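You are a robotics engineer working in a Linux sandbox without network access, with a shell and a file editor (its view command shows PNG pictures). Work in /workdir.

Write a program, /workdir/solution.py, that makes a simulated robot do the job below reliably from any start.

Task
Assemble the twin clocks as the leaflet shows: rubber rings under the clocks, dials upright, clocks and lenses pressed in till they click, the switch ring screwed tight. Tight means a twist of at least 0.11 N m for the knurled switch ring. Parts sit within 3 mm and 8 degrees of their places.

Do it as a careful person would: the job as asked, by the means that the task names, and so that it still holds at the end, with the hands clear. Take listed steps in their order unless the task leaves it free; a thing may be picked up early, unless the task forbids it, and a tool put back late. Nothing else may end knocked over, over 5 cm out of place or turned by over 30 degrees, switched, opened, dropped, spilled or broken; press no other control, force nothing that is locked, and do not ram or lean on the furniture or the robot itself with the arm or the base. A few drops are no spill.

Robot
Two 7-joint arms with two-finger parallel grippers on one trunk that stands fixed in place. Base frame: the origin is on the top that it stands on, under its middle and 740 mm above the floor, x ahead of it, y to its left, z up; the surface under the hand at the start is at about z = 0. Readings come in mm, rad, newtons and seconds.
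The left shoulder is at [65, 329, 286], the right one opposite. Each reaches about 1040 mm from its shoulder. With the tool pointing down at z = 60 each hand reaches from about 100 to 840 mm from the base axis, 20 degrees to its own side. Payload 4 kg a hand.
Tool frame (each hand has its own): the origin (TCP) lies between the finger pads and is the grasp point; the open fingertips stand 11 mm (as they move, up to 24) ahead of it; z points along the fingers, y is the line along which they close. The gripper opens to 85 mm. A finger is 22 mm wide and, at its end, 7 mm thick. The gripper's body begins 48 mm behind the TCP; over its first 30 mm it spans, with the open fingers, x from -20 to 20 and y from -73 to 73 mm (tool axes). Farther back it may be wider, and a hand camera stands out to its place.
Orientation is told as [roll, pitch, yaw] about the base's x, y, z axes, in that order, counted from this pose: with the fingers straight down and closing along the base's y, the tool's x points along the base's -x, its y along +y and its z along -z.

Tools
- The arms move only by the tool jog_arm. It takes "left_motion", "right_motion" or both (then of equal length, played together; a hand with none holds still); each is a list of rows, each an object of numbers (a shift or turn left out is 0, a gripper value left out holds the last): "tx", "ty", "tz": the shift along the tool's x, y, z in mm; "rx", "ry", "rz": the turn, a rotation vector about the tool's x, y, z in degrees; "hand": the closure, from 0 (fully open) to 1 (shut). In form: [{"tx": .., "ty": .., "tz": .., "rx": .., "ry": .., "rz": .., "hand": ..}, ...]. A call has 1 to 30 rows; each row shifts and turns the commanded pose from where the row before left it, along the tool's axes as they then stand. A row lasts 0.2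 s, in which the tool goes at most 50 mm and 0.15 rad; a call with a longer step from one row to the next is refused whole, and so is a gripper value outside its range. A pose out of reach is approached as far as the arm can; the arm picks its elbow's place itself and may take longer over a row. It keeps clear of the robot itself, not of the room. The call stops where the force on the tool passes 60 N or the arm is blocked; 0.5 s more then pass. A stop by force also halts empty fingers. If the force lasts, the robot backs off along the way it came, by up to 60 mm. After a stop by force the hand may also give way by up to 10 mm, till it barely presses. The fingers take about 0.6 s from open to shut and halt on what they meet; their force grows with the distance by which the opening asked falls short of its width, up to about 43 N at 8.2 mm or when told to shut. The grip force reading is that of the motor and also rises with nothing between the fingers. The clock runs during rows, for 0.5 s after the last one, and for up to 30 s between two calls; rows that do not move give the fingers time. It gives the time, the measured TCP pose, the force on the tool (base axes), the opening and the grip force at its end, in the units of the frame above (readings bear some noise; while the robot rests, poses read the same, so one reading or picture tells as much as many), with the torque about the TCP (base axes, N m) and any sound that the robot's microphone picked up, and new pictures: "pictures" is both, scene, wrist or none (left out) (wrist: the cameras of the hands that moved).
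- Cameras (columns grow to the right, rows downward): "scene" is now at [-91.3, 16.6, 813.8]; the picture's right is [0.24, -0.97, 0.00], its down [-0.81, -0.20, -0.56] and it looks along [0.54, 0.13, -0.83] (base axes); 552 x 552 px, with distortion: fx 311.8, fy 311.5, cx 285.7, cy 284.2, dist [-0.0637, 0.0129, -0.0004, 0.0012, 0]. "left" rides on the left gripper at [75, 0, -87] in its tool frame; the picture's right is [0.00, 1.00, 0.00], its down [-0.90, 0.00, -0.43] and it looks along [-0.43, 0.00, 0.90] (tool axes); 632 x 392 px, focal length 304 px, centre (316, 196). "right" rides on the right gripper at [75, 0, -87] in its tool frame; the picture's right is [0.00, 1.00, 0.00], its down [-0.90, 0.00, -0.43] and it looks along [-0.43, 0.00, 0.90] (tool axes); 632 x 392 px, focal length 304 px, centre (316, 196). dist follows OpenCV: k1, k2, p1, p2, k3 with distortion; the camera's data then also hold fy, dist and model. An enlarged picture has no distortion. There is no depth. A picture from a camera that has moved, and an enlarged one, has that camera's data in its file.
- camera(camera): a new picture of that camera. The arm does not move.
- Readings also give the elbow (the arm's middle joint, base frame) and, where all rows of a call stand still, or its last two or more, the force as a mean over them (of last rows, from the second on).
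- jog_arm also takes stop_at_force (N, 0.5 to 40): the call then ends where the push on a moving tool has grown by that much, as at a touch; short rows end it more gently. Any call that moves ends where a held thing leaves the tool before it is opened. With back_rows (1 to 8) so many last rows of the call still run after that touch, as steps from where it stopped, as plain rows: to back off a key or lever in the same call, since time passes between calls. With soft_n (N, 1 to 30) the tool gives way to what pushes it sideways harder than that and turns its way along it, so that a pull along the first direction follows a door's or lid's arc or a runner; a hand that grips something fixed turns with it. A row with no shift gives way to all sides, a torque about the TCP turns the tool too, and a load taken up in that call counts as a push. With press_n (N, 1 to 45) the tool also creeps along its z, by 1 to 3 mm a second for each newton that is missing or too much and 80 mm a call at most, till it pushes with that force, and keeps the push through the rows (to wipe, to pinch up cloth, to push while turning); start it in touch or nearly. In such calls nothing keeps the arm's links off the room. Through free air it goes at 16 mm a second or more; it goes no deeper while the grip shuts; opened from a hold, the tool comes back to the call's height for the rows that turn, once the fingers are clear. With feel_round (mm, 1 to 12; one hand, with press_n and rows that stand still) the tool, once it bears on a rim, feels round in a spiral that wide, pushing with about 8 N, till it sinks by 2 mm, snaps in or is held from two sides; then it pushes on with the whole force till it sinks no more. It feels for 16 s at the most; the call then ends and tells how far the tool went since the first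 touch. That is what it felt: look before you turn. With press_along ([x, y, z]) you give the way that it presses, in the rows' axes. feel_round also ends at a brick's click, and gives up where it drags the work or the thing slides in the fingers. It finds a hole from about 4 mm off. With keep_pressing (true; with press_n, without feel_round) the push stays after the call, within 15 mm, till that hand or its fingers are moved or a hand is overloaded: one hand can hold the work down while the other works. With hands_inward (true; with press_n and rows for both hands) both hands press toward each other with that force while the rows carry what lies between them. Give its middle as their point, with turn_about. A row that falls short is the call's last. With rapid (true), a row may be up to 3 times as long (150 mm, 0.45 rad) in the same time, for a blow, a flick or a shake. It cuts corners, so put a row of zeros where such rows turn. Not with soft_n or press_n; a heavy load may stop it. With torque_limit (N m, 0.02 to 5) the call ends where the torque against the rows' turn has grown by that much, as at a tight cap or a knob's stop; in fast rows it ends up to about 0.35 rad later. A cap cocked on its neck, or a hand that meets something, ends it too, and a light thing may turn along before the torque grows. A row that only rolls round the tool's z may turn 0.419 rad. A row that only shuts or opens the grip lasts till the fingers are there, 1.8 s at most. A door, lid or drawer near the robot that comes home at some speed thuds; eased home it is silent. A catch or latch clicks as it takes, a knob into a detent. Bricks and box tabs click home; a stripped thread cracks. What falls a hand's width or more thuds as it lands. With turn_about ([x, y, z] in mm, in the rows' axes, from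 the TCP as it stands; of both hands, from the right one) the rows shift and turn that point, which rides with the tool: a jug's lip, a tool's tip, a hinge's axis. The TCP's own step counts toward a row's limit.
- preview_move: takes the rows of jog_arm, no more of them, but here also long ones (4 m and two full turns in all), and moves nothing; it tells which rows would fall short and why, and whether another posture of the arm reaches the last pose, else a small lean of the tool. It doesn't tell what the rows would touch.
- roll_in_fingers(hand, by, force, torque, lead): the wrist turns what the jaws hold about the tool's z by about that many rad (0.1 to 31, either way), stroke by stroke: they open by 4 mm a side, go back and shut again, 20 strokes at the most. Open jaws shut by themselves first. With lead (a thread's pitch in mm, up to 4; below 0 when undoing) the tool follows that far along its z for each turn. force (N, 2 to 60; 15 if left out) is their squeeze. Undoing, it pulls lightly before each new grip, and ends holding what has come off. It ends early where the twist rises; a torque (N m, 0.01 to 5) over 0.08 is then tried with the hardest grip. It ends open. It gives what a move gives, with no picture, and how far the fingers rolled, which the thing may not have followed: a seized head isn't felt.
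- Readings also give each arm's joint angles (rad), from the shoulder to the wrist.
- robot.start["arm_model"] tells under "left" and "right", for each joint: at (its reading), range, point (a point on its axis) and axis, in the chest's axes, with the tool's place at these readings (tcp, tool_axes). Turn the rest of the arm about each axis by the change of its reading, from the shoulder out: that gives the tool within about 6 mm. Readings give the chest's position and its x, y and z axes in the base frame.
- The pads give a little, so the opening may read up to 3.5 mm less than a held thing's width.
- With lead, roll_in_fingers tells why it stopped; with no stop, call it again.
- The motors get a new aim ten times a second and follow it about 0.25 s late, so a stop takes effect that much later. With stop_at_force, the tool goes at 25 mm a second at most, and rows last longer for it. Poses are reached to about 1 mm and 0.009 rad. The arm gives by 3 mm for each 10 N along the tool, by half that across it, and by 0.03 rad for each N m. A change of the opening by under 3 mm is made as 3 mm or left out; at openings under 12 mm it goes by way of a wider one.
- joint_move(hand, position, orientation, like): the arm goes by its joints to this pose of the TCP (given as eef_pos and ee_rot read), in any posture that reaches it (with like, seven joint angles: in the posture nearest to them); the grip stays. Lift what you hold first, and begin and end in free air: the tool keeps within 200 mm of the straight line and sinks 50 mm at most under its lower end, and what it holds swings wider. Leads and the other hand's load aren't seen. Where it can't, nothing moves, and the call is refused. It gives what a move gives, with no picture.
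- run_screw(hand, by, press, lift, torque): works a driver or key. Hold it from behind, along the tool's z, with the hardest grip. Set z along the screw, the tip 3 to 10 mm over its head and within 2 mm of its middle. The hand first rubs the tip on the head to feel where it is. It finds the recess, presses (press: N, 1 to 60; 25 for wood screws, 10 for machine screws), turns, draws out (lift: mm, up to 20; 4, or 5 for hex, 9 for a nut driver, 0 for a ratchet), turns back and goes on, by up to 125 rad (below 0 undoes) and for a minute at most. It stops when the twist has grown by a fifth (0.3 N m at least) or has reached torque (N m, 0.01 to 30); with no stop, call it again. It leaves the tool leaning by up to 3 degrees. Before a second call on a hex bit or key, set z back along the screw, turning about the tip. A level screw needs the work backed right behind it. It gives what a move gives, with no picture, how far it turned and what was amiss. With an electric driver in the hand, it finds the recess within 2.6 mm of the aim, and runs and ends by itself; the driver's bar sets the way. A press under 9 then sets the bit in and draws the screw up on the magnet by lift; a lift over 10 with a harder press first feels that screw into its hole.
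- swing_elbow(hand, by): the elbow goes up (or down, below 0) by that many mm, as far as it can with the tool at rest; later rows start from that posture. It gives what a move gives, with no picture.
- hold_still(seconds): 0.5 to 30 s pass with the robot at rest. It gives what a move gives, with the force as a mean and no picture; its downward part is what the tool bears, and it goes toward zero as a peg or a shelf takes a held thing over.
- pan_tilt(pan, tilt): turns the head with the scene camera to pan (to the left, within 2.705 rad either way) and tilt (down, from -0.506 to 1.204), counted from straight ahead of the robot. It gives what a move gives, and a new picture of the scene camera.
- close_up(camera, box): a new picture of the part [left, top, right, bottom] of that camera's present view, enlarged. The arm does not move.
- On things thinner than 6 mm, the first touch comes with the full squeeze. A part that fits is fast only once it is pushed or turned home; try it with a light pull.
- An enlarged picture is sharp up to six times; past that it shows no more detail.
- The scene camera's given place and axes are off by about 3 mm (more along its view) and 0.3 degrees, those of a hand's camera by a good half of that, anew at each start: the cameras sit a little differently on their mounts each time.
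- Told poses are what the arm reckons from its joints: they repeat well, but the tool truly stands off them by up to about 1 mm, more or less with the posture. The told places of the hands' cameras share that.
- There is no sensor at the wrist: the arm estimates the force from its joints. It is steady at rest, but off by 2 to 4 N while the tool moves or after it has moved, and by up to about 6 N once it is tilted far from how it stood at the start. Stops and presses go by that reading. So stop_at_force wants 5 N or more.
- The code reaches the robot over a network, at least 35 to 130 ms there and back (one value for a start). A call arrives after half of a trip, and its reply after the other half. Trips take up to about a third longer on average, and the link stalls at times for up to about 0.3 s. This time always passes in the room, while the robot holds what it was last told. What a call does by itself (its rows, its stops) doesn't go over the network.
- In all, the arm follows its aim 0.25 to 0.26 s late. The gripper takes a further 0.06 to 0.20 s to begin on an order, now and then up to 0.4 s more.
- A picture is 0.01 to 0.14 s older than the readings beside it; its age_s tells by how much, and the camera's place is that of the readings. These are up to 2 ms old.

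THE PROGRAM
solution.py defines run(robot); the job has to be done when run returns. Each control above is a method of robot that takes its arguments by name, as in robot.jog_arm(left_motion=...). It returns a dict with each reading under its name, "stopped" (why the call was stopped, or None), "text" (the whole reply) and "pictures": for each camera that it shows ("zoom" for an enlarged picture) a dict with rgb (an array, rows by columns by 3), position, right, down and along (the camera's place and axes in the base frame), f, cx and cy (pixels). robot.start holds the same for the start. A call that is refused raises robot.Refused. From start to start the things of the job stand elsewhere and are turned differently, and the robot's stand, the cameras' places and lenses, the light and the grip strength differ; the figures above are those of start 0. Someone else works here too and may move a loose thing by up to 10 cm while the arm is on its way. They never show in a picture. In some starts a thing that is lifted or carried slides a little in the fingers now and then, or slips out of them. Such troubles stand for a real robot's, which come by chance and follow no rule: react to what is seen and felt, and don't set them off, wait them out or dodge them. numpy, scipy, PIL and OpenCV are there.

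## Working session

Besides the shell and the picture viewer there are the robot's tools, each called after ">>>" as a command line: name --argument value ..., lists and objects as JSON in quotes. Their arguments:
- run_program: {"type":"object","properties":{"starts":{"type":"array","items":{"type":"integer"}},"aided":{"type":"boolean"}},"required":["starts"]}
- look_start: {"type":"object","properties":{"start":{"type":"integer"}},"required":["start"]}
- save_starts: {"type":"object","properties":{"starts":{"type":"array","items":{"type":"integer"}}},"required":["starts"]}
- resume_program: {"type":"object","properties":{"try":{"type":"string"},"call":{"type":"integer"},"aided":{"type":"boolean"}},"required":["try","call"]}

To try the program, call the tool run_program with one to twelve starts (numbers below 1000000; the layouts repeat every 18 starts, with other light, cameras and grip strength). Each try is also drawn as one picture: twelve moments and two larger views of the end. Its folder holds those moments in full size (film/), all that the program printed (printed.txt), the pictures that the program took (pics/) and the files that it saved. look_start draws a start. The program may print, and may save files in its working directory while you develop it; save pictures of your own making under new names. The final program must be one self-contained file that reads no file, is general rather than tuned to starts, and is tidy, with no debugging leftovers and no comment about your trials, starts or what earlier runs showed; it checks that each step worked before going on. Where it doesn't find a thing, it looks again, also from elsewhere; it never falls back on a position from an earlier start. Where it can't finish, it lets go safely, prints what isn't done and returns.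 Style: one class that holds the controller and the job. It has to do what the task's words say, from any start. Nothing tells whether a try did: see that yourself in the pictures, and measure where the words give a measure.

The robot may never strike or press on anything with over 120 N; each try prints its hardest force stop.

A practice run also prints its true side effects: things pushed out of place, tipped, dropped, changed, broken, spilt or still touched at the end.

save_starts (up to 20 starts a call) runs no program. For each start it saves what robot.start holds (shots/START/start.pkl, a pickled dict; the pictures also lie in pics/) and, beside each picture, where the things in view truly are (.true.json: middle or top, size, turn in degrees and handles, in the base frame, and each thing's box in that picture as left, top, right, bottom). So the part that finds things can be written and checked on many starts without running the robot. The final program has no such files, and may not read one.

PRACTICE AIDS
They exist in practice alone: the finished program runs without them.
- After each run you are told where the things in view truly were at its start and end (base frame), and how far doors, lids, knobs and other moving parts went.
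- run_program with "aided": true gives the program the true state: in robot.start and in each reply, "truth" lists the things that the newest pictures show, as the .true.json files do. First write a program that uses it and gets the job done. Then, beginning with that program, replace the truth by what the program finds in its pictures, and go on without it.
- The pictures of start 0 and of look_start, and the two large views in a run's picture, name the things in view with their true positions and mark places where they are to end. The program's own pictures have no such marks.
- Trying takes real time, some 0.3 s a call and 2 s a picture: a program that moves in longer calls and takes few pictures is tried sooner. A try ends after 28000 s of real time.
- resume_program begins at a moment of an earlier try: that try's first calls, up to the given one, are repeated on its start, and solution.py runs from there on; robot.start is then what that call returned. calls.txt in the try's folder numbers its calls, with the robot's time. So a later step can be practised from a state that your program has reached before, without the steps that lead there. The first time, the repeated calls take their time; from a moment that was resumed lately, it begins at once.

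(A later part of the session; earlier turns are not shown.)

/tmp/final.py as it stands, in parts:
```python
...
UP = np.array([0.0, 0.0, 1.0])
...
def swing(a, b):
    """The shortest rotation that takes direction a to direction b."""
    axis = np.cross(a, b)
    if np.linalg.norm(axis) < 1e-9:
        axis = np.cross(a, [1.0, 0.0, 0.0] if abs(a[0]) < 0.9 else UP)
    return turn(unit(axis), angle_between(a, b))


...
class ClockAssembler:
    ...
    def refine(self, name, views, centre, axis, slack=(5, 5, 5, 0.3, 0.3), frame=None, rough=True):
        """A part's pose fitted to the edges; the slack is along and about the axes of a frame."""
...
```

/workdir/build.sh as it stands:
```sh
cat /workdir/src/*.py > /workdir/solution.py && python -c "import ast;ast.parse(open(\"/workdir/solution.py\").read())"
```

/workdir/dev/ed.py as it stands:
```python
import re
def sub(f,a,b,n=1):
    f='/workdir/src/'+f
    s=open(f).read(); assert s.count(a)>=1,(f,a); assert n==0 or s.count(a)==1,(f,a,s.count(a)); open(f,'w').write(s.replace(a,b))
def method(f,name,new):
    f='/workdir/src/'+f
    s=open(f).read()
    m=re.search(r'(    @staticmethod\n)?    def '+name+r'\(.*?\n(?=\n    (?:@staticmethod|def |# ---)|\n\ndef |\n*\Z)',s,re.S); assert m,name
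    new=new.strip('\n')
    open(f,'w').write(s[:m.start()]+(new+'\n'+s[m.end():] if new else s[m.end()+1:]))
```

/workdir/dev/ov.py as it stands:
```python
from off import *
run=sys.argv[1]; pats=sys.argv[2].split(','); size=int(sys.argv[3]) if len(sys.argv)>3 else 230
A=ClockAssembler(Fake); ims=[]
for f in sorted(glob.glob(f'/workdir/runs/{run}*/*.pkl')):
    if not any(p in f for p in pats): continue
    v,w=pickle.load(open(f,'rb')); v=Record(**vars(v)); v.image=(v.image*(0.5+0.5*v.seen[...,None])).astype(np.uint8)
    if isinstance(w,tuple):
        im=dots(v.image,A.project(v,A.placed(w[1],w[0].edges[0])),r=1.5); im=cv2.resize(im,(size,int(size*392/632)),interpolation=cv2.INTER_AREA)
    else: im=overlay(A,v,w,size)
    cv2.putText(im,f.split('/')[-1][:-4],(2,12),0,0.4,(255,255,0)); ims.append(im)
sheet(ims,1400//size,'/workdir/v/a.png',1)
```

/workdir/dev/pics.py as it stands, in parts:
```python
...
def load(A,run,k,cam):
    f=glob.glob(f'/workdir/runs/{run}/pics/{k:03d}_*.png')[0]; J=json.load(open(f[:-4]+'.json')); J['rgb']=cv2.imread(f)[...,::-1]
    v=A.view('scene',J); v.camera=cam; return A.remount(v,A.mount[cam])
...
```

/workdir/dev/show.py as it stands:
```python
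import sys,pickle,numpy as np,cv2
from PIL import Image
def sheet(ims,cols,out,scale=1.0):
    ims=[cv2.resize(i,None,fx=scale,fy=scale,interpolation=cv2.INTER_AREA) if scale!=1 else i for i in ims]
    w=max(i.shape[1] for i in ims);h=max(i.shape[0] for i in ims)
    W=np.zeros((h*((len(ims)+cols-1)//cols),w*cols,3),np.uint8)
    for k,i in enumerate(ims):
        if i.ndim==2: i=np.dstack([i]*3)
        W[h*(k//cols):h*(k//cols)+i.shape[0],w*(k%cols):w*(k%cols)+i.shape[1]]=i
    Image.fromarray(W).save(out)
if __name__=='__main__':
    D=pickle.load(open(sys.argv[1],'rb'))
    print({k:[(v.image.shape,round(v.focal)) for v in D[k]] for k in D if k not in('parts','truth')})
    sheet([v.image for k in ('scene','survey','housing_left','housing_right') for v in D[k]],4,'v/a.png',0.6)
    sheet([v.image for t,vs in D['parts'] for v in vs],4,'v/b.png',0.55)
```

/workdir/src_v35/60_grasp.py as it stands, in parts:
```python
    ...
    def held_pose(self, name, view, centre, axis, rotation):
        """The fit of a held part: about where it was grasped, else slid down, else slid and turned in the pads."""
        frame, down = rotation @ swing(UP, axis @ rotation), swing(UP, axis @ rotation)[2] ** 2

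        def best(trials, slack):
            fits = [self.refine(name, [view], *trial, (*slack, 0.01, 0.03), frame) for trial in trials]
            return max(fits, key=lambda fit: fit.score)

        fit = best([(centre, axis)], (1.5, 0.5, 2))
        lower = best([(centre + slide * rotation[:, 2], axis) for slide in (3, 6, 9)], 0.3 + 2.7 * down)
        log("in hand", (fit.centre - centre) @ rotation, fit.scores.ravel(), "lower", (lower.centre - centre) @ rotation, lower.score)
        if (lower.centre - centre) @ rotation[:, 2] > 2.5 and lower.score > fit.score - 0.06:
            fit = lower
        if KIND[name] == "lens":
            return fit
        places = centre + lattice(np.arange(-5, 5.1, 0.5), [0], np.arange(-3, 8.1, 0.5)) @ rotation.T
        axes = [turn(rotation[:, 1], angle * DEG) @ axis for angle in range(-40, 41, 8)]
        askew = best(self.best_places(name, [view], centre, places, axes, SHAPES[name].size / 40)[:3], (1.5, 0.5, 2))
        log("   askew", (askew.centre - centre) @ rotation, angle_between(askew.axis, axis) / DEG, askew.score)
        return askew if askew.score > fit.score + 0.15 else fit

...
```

```bash
cd /workdir && cat src/20_camera.py src/50_parts.py
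```

```text
    # --------------------------------------------------------------- cameras

    def view(self, camera, picture):
        """A picture with its camera's place, corrected by what is known of the mount."""
        image = np.ascontiguousarray(picture["rgb"])
        focal, centre = float(picture["f"]), np.array([picture["cx"], picture["cy"]]) - 0.5
        if picture.get("dist") is not None:
            lens = np.array([[focal, 0, centre[0]], [0, picture.get("fy", focal), centre[1]], [0, 0, 1]])
            ideal = np.array([[focal, 0, centre[0]], [0, focal, centre[1]], [0, 0, 1]])
            image = cv2.undistort(image, lens, np.array(picture["dist"], float), None, ideal)
        axes = np.column_stack([picture["right"], picture["down"], picture["along"]])
        view = Record(camera=camera, image=image, focal=focal, centre=centre, seen=np.ones(image.shape[:2], np.float32),
                      told=(np.array(picture["position"], float), axes), aim=np.eye(3))
        self.remount(view, self.mount[camera])
        if camera not in HANDS:
            return view
        position, rotation = self.pose(camera)
        return self.masked(view, [finger @ rotation.T + position for finger in self.finger_hulls(self.width(camera))])

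    def masked(self, view, bodies):
        """A view without what lies within the outlines of some convex bodies."""
        view = Record(**{**vars(view), "seen": view.seen.copy()})
        for points in bodies:
            pixels = np.clip(self.project(view, points), -1e5, 1e5).round().astype(np.int32)
            cv2.fillConvexPoly(view.seen, cv2.convexHull(pixels), 0)
        return view

    @staticmethod
    def remount(view, mount):
        position, axes = view.told
        view.position, view.axes = position + axes @ mount[:3], axes @ cv2.Rodrigues(mount[3:])[0] @ view.aim
        return view

    @staticmethod
    def project(view, points):
        local = (points - view.position) @ view.axes
        return local[..., :2] / np.maximum(local[..., 2:], 1e-3) * view.focal + view.centre

    @staticmethod
    def rays(view, pixels):
        flat = (np.asarray(pixels, float) - view.centre) / view.focal
        return unit(np.concatenate([flat, np.ones_like(flat[..., :1])], -1) @ view.axes.T)

    def on_level(self, view, pixels, z):
        rays = self.rays(view, pixels)
        return view.position + rays * (z - view.position[2]) / np.minimum(rays[..., 2:], -1e-3)

    def picture(self, camera):
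        return self.view(camera, self.robot.camera(camera=camera)["pictures"][camera])

    def enlarged(self, camera, box):
        reply = self.robot.close_up(camera=camera, box=[int(round(edge)) for edge in box])
        return self.view(camera, reply["pictures"]["zoom"])

    @staticmethod
    def hand_pixel(pose, point):
        """Where a point shows in the picture of a hand at this pose, and how far off it is."""
        position, rotation = pose
        local = (rotation @ CAMERA_AXES).T @ (point - position - rotation @ CAMERA_AT)
        return local[:2] / max(local[2], 1e-3) * CAMERA_FOCAL + CAMERA_SIZE / 2, local[2]

    def close_up(self, hand, point, radius):
        pixel, depth = self.hand_pixel(self.pose(hand), point)
        half = CAMERA_SIZE / 2 * np.clip(radius / max(depth, 1) * CAMERA_FOCAL / (CAMERA_SIZE[1] / 2), 0.2, 1)
        pixel = np.clip(pixel, half, CAMERA_SIZE - half)
        return self.enlarged(hand, np.r_[pixel - half, pixel + half])

    def in_sight(self, eye, point, radius):
        """Whether nothing on the map stands between an eye and a point."""
        length = np.linalg.norm(eye - point)
        samples = point + np.linspace(radius + 3, length, 40)[:, None] * (eye - point) / length
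        return bool((samples[:, 2] > self.height_at(samples)).all())

    def viewpoints(self, hand, point, radius, distance, unlike=()):
        """Tool poses that show a point clear of the fingers, from new directions, the nearest first."""
        here, turned = self.pose(hand)
        yaw = np.arctan2(-turned[1, 0], -turned[0, 0])
        points = self.tool_points(self.width(hand))
        options = []
        for bearing, slant, far in itertools.product(np.arange(12) * 30 * DEG, (18 * DEG, 33 * DEG), (1, 1.35)):
            outward = heading(bearing) * np.sin(slant) + UP * np.cos(slant)
            eye = point + outward * distance * far
            spread = min([angle_between(outward, other.position - point) for other in unlike], default=1.0)
            if spread < 28 * DEG or not self.in_sight(eye, point, radius):
                continue
            hampered = not self.in_sight(eye, point, 9)
            for spin, pitch in itertools.product(np.arange(-3, 5) * 45 * DEG, (0, 22 * DEG)):
                rotation = turn(UP, yaw + spin) @ turn([0, 1, 0], pitch) @ TOOL_DOWN
                position = eye - rotation @ CAMERA_AT
                (u, v), depth = self.hand_pixel((position, rotation), point)
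                size = radius / max(depth, 1) * CAMERA_FOCAL
                if abs(u - CAMERA_SIZE[0] / 2) + size < 270 and size + 5 < v < 232 - size:
                    cost = (np.linalg.norm(position - here) / 150 + abs(spin) + 2 * pitch + 5 * (far - 1)
                            + 4 * (hampered - min(spread, 50 * DEG)))
                    options.append((cost, position, rotation))
        for _, position, rotation in sorted(options, key=lambda option: option[0]):
            if (self.reach_margin(hand, position, rotation) > 15 and self.headroom([(position, rotation)]) > 0
                    and self.clearance([(position, rotation)], points, self.airspace) > HEADWAY):
                yield position, rotation

    def look_at(self, hand, point, radius, unlike=()):
        """An enlarged picture of a point from a new direction, in a list that is empty if there is none."""
        for count, pose in enumerate(itertools.islice(self.viewpoints(hand, point, radius, 200, unlike), 14)):
            if self.travel(hand, *pose, insist=count % 5 == 4):
                return [self.close_up(hand, point, radius)]
        return []

    # ----------------------------------------------------------------- parts

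    @staticmethod
    def hidden(shape, points, eye):
        """Which points, in a part's frame, the part itself hides from an eye."""
        steps = np.geomspace(0.7, 2 * shape.size, 18)[:, None, None]
        probes = points + steps * unit(eye - points)
        radius, height = np.hypot(probes[..., 0], probes[..., 1]), probes[..., 2] + shape.height / 2
        outer = np.interp(height, shape.profile[:, 1], shape.profile[:, 0], left=0, right=0)
        return ((radius < outer - 0.3) & (radius > shape.bore * 1.01)
                & (np.abs(probes[..., 2]) < shape.height / 2 - 0.05)).any(0)

    def outline(self, shape, eye):
        """The edges of a part that an eye in its frame sees."""
        facing = swing(UP, unit(-eye))
        loops = list(shape.marks)
        for rim in shape.rims:
            local = (rim - eye) @ facing
            loops.append(rim[cv2.convexHull((local[:, :2] / local[:, 2:] * 100).astype(np.float32),
                                            returnPoints=False).ravel()])
        points, tangents = along_loops(loops, shape.size / 12)
        keep = ~self.hidden(shape, points, eye)
        return points[keep], tangents[keep]

    def part_pattern(self, view, shape, centre, axis):
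        frame = swing(UP, axis)
        eye = (view.position - centre) @ frame
        points, tangents = self.outline(shape, eye)
        patches = []
        for shade, skin in shape.skins.items():
            normals, to_eye = unit(skin[:, 3:]), unit(eye - skin[:, :3])
            areas = (skin[:, 3:] * to_eye).sum(1)
            if shade == "chrome":
                mirrored = 2 * normals * (normals * to_eye).sum(1)[:, None] - to_eye
                areas = areas * (mirrored @ frame[2] > 0)
            skin, areas = skin[areas > 0], areas[areas > 0]
            areas = areas * ~self.hidden(shape, skin[:, :3], eye)
            patches.append((skin[:, :3] @ frame.T + centre, areas))
        whole = max(sum(areas.sum() for _, areas in patches), shape.area)
        patches = [(skin, 0.6 * areas / whole) for skin, areas in patches]
        return self.pattern(view, (points @ frame.T + centre, tangents @ frame.T, 1.0), patches)

    def likeness(self, name, views, centre, axis):
        """How well each view shows a part at a pose: by its edges, and by its shades."""
        shape, scores = SHAPES[name], []
        for view in views:
            view = self.redrawn(view, centre, shape.size * 1.3, shape.size / 45)
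            pixels, weights = self.part_pattern(view, shape, centre, axis)
            layers = (sample(self.features(view, shape.skins, 0.7), pixels) * weights).sum(0)
            scores.append((layers[:2].sum(), layers[2:].sum()))
        return np.array(scores)

    def refine(self, name, views, centre, axis, slack=(5, 5, 5, 0.3, 0.3), frame=None, rough=True):
        """A part's pose fitted to the edges; the slack is along and about the axes of a frame."""
        shape, frame = SHAPES[name], swing(UP, axis) if frame is None else frame
        upright = swing(UP, axis)

        def pose_of(values):
            return centre + frame @ values[:3], cv2.Rodrigues(frame[:, :2] @ values[3:])[0] @ upright

        def edges_for(view, values, edges):
            position, rotation = pose_of(values)
            edges = edges or self.outline(shape, (view.position - position) @ rotation)
            return view, edges[0] @ rotation.T + position, edges[1] @ rotation.T, edges

        near = [self.redrawn(view, centre, shape.size * 1.5, shape.size / 60) for view in views]
        reaches = shape.size / 30 * np.array([3, 2.4, 1.8, 1.3] * rough + [1, 0.8, 0.8])
        values, _ = self.fit_edges(near, edges_for, np.zeros(5), reaches, np.array(slack))
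        position, rotation = pose_of(values)
        scores = self.likeness(name, views, position, rotation[:, 2])
        return Record(name=name, centre=position, axis=rotation[:, 2], scores=scores, score=scores.mean(0).sum())

    @staticmethod
    def attitudes(name, step):
        """Directions that a part's axis may have as it lies about."""
        tilts = {"lens": (30, 60, 90, 120, 155, 180), "clock": (25, 45, 63, 83, 180), "ring": (18, 35, 55, 90)}
        return [UP] + [heading(angle) * np.sin(tilt) + UP * np.cos(tilt)
                       for tilt in np.array(tilts[name.split()[1]]) * DEG
                       for angle in np.arange(0, 2 * np.pi, step / max(np.sin(tilt), 0.01))]

    def best_places(self, name, views, point, places, axes, grain):
        """For each direction of a part's axis, the best of some places near a point; the best of them first."""
        shape = SHAPES[name]
        span = np.linalg.norm(places - point, axis=1).max()
        near = [self.redrawn(view, point, shape.size + span, grain) for view in views]
        features = [self.features(view, shape.skins, 1.3) for view in near]
        trials = []
        for axis in axes:
            scores = sum(self.votes(view, layers, self.part_pattern(view, shape, point, axis), point, places)
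                         for view, layers in zip(near, features))
            scores[places[:, 2] + (shape.corners @ swing(UP, axis)[2]).min() < -4] = -9
            trials.append((scores.max(), places[scores.argmax()], axis))
        return [trial[1:] for trial in sorted(trials, key=lambda trial: -trial[0])]

    def standing(self, name, views, point, level, span):
        """The best fit of a part that stands upright on some level near a point."""
        shape = SHAPES[name]
        point, steps = np.r_[point[:2], level + shape.height / 2], np.arange(-span, span, shape.size / 50)
        centre, _ = self.best_places(name, views, point, point + lattice(steps, steps, [0]), [UP], shape.size / 50)[0]
        return self.refine(name, views, centre, UP, (2, 2, 0.01, 1e-4, 1e-4), rough=False)

    def recognise(self, name, views, point, span=20, levels=(0, BOARD_TOP)):
        """The pose that fits a part best near a point, in pictures from several directions."""
        grain = SHAPES[name].size / 20
        steps = np.arange(-span, span + 0.1, 1.5 * grain)
        places = point + lattice(steps, steps, np.arange(-22, 22, 1.5 * grain))
        trials = self.best_places(name, views, point, places, self.attitudes(name, 18 * DEG), grain)
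        free, upright = (max(fits, key=lambda fit: fit.score) for fits in (
            [self.refine(name, views, *trial) for trial in trials[:6]],
            [self.standing(name, views, point, level, span) for level in levels]))
        allowance = 0.25 if angle_between(free.axis, UP) < (14 if SHAPES[name].bore else 25) * DEG else 0.05
        return upright if upright.score + allowance > free.score and self.plausible(upright) else free

    def ring_topside(self, views, ring):
        """The direction of the switch ring's top; its underside is the face with a chamfer round the bore."""
        spokes = circle(0, 0, 0, 1, 48) @ swing(UP, ring.axis).T
        radii = np.arange(9.6, 13.3, 0.1)
        vote = ring.axis @ self.ring_top
        for view in views:
            facing = ring.axis @ unit(view.position - ring.centre)
            face = ring.centre + np.sign(facing) * ring.axis * SHAPES[ring.name].height / 2
            view = self.redrawn(view, face, 18, 0.12)
            colour = sample(self.log_colour(view), self.project(view, face + radii[:, None, None] * spokes))
            contrast = np.linalg.norm(colour[4:] - colour[:-4], axis=2)
            floor = np.maximum(0.3 * contrast.max(0), 0.08)
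            edges = contrast[1:-1] >= np.maximum(np.maximum(contrast[2:], contrast[:-2]), floor)
            first = (radii[3:-3, None] * edges).max(0).reshape(2, -1)
            plainness = np.clip(2.5 * (BETWEEN_BORE_AND_CHAMFER - first.mean(0)), -1, 1) * first.all(0)
            vote += facing * abs(facing) * plainness.mean()
            log("   face", facing, plainness.mean())
        return ring.axis * np.copysign(1, vote)

    def read_dial(self, views, clock):
        """The direction of a clock's needle, how clearly it shows, and which of the clocks this is."""
        spokes = circle(0, 0, 0, 1, 360) @ swing(UP, clock.axis).T
        hub = clock.centre + 23.5 * clock.axis
        lines = (hub + np.arange(4, 20, 0.5)[:, None, None, None] * spokes
                 + np.arange(-2.5, 2.6, 0.25)[:, None, None] * np.cross(clock.axis, spokes))
        needle, clarity, marks = 0, 0, 0
        for view in views:
            view = self.redrawn(view, hub, 30, 0.25)
            colour = sample(self.log_colour(view), self.project(view, lines))
            red = colour @ [1, -0.5, -0.5]
            red = red - np.median(red)
            redness = np.sqrt(np.maximum(red, 0)).mean(0) ** 2
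            around = (redness.max(0).argmax() + np.arange(-15, 16)) % 360
            weights = np.maximum(redness[:, around] - 0.7 * redness.max(), 0).sum(0)
            needle = needle + unit(weights @ spokes[around] + 1e-12) * redness.max() ** 2
            clarity = max(clarity, float(redness.max()))
            light = (255 * ramp(np.exp(colour[:, 10, :, 1]), 0, 300)).astype(np.uint8)
            marks += np.mean((light - cv2.medianBlur(light, 19).astype(float)) ** 3)
        return unit(needle + 1e-12), clarity, "black clock" if marks > 0 else "white clock"
```

```bash
cd /workdir/dev && python ov.py 035_start416 inhand 280 && grep -h "^in hand" ../runs/035*/log.txt ../runs/032*/log.txt | awk '{print}' | sed 's/lower.*//' | awk -F'[][]' '{print $4}' | sort -n | head -30
```

```text
0.22 0.31
0.22 0.34
0.26 0.36
0.26 0.38
0.3  0.38
0.32 0.37
0.34 0.24
0.35 0.4 
0.36 0.37
0.37 0.41
0.38 0.43
0.41 0.45
0.42 0.31
0.42 0.32
0.42 0.33
0.42 0.35
0.42 0.36
0.42 0.41
0.43 0.46
0.44 0.38
0.44 0.41
0.44 0.46
0.45 0.22
0.45 0.42
0.45 0.44
0.46 0.28
0.46 0.32
0.46 0.32
0.46 0.41
0.47 0.36
```

View /workdir/v/a.png

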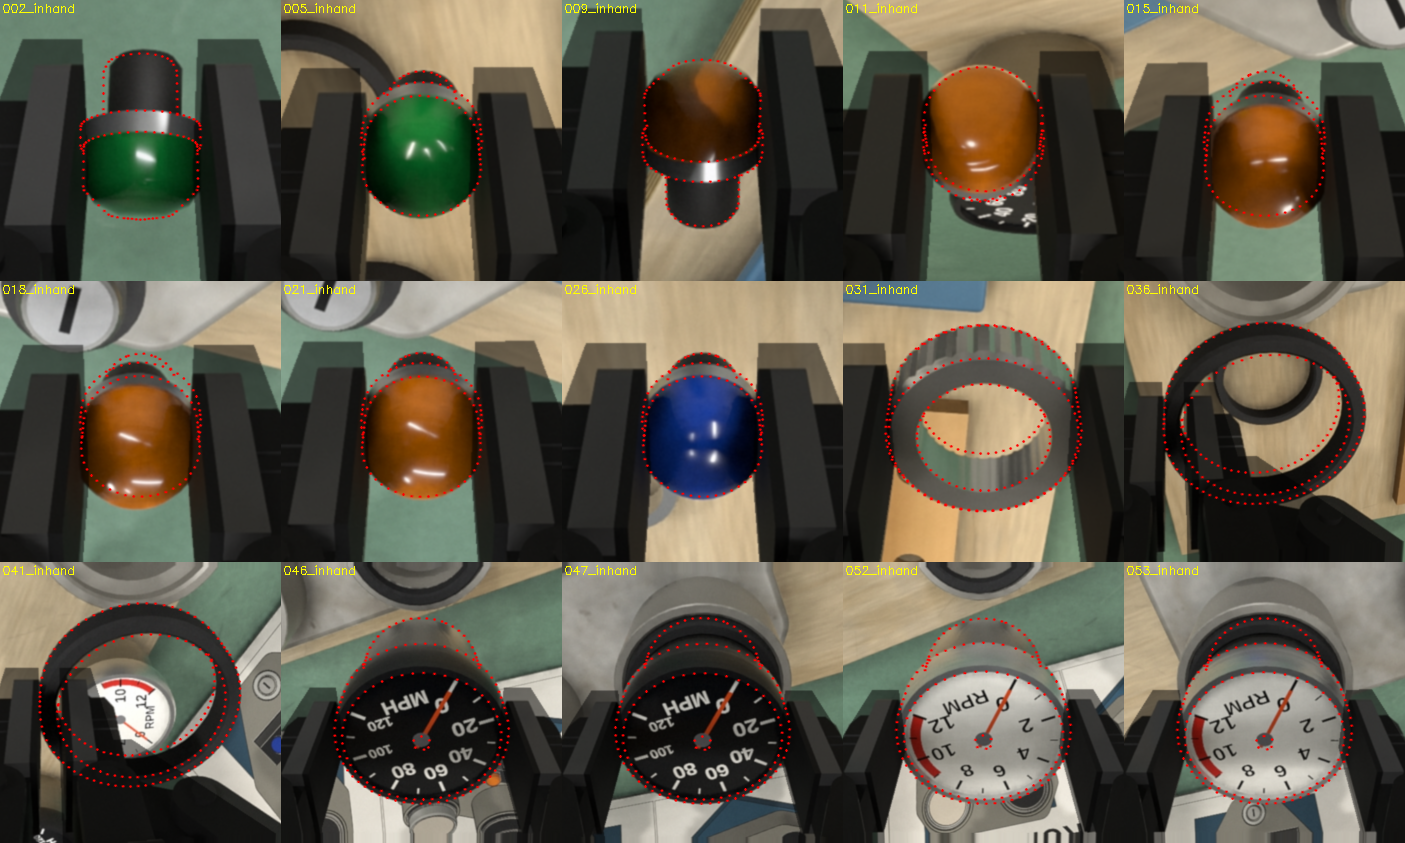

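```bash
cd /workdir/dev && cat off.py && cat > t10.py <<'EOF'
from off import *
A=ClockAssembler(Fake)
for f in sorted(glob.glob('/workdir/runs/03[25]*/*inhand.pkl')):
    v,w=pickle.load(open(f,'rb'))
    if w.axis[2]<0.98 or w.scores[0,0]>0.45: continue
    frame=swing(UP,w.axis)
    out=[]
    for slide in (0,-1.5,-2.5):
        r=A.refine(w.name,[v],w.centre-slide*w.axis,w.axis,(1,1,2,0.01,0.01),frame)
        out.append("%5.2f %.2f"%(-(r.centre-w.centre)@w.axis,r.scores[0,0]))
    print(f[14:],w.name,w.scores.ravel().round(2),' | '.join(out))
EOF
python t10.py
```

```text
import sys,pickle,glob,time,numpy as np,cv2
sys.path.insert(0,'/workdir/dev')
from show import sheet
np.set_printoptions(precision=2,suppress=True,linewidth=220)
exec(''.join(open(f).read() for f in sorted(glob.glob('/workdir/src/[0-8]*.py'))),globals())
HOUSING=housing_model()
def log(*a): pass
save=truly=log
class Fake: start={}
STARTS=(0,1,2,6,7,8,9,10,11,12,13,15,17)
def data(s):
    D=pickle.load(open(f'/workdir/data/{s}.pkl','rb'))
    for v in [v for k in ('scene','survey','housing_left','housing_right') for v in D[k]]+[v for t,vs in D['parts'] for v in vs]: v.aim=np.eye(3); v.seen=np.ones(v.image.shape[:2],np.float32)
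    for v in D['survey']: v.seen[232:]=0
    return D
def dots(im,U,c=(255,0,0),r=1.0):
    im=np.ascontiguousarray(np.clip(im,0,255).astype(np.uint8))
    for u in U:
        if np.abs(u).max()<5000: cv2.circle(im,(int(round(u[0]*16)),int(round(u[1]*16))),int(r*16),c,-1,cv2.LINE_AA,4)
    return im
def true(D,name): return [t for t in D['truth'] if name in t['name']]
NAME={'green lamp lens':'green lens','orange lamp lens':'orange lens','blue lamp lens':'blue lens','rubber mounting ring':'rubber ring','knurled switch ring':'switch ring','black speedometer':'black clock','white rev counter':'white clock'}
def calibrated(s):
    A=ClockAssembler(Fake); D=data(s); T=true(D,'housing')[0]; H=np.r_[T['centre'][:2],(T['yaw']+90)*DEG]
    for hand in HANDS:
        vs=D['housing_'+hand]; A.balance(vs)
        g,q=A.fit_flat(vs,HOUSING,H,(4,3,2,1.5,1,1),0.4,mount_slack=(2,2,2,.003,.003,.003))
    A.housing=g; A.balance(D['scene'][:1])
    for v in D['survey']+[v for t,vs in D['parts'] for v in vs]: A.remount(v,A.mount[v.camera])
    return A,D
def overlay(A,v,fit,size=200):
    sh=SHAPES[fit.name]; w=A.redrawn(v,fit.centre,sh.size*1.4,sh.size*2.8/size); fr=swing(UP,fit.axis)
    P,_=A.outline(sh,(w.position-fit.centre)@fr)
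    return dots(w.image,A.project(w,P@fr.T+fit.centre),r=.7)
def benched(s):
    A,D=calibrated(s); full=D['scene'][0]; zs=D['scene'][1:]
    h,_=A.spot_flat(zs,HOUSING,A.housing,30,A.housing[2]+np.arange(-6,7,3)*DEG,1.5)
    A.mount['scene'][:3]+=np.r_[A.housing[:2]-h[:2],0]@zs[0].told[1]
    for v in zs: A.remount(v,A.mount['scene'])
    h,q=A.fit_flat(zs,HOUSING,A.housing,(7,6,4,3,2,1.5),0.8,slack=(1e-3,1e-3,1e-5),mount_slack=(3,3,4,.005,.005,.005))
    A.remount(full,A.mount['scene'])
    A.board,sc=A.spot_flat([full],BOARD,[300,60],200,np.arange(-30,31,3)*DEG,4)
    A.board,qb=A.fit_flat(zs,BOARD,A.board,(10,7,5,3,2),1.0)
    A.leaflet,sl=A.spot_flat([full],LEAFLET,A.placed(A.board,[190,0,0]),200,A.board[2]+np.arange(-24,25,3)*DEG,4)
    A.leaflet,ql=A.fit_flat([full]+zs,LEAFLET,A.leaflet,(10,7,5,3),1.5)
    A.draw_maps(); A.q=(q,qb,ql)
    return A,D
032_start115/003_inhand.pkl green lens [0.36 0.37] -0.11 0.45 | -0.73 0.44 | -2.65 0.12
032_start116/003_inhand.pkl green lens [0.44 0.41] -0.10 0.46 | -0.71 0.44 | -1.15 0.43
032_start116/013_inhand.pkl blue lens [0.44 0.46] -0.09 0.46 | -0.87 0.47 | -1.26 0.48
032_start116/018_inhand.pkl switch ring [0.32 0.37] -0.35 0.37 | -0.75 0.38 | -1.05 0.38
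032_start209/004_inhand.pkl green lens [0.26 0.38] -0.00 0.43 | -0.65 0.36 | -2.18 0.13
032_start209/016_inhand.pkl blue lens [0.37 0.41] -0.20 0.53 | -0.73 0.51 | -1.27 0.41
032_start209/027_inhand.pkl rubber ring [0.42 0.31]  0.19 0.49 | -0.65 0.49 | -1.38 0.46
032_start216/017_inhand.pkl blue lens [0.45 0.44] -0.14 0.45 | -0.68 0.44 | -3.00 0.23
032_start219/012_inhand.pkl blue lens [0.44 0.38] -0.25 0.44 | -1.19 0.42 | -1.72 0.41
035_start402/012_inhand.pkl blue lens [0.35 0.4 ]  0.02 0.52 | -0.09 0.51 | -3.27 0.06
035_start402/015_inhand.pkl blue lens [0.42 0.41] -0.10 0.42 | -0.72 0.41 | -3.07 0.23
035_start407/002_inhand.pkl green lens [0.3  0.38] -0.01 0.56 | -0.19 0.56 | -3.25 0.01
035_start414/017_inhand.pkl blue lens [0.38 0.39]  0.12 0.49 | -0.60 0.49 | -1.12 0.40
035_start416/015_inhand.pkl orange lens [0.22 0.34] -0.15 0.24 | -2.15 0.49 | -2.55 0.48
035_start416/018_inhand.pkl orange lens [0.22 0.31] -0.00 0.22 | -2.31 0.47 | -2.59 0.46
```

```bash
cd /workdir && python - <<'EOF'
import sys; sys.path.insert(0,'/workdir/dev')
from ed import *
sub('/workdir/src/60_grasp.py', """        fit = best([(centre, axis)], (1.5, 0.5, 2))
""", """        fit = best([(centre + slide * rotation[:, 2], axis) for slide in (0, -1.5)], (1.5, 0.5, 2))
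""")
EOF
grep -n "fit = best" src/60_grasp.py; sh build.sh; python -c "
print([s for s in range(500,518) if s%18 in (1,3,4,5,7,8,9,10,13,14,16,17)])"
```

```text
304:        fit = best([(centre, axis)], (1.5, 0.5, 2))
[500, 502, 503, 505, 507, 508, 509, 511, 512, 513, 514, 517]Traceback (most recent call last):
  File "<stdin>", line 3, in <module>
  File "/workdir/dev/ed.py", line 4, in sub
    s=open(f).read(); assert s.count(a)>=1,(f,a); assert n==0 or s.count(a)==1,(f,a,s.count(a)); open(f,'w').write(s.replace(a,b))
      ~~~~^^^
FileNotFoundError: [Errno 2] No such file or directory: '/workdir/src//workdir/src/60_grasp.py'
```

```bash
cd /workdir && python - <<'EOF'
import sys; sys.path.insert(0,'/workdir/dev')
from ed import *
sub('60_grasp.py', """        fit = best([(centre, axis)], (1.5, 0.5, 2))
""", """        fit = best([(centre + slide * rotation[:, 2], axis) for slide in (0, -1.5)], (1.5, 0.5, 2))
""")
EOF
grep -n "fit = best" src/60_grasp.py; sh build.sh
```

```text
304:        fit = best([(centre + slide * rotation[:, 2], axis) for slide in (0, -1.5)], (1.5, 0.5, 2))
```

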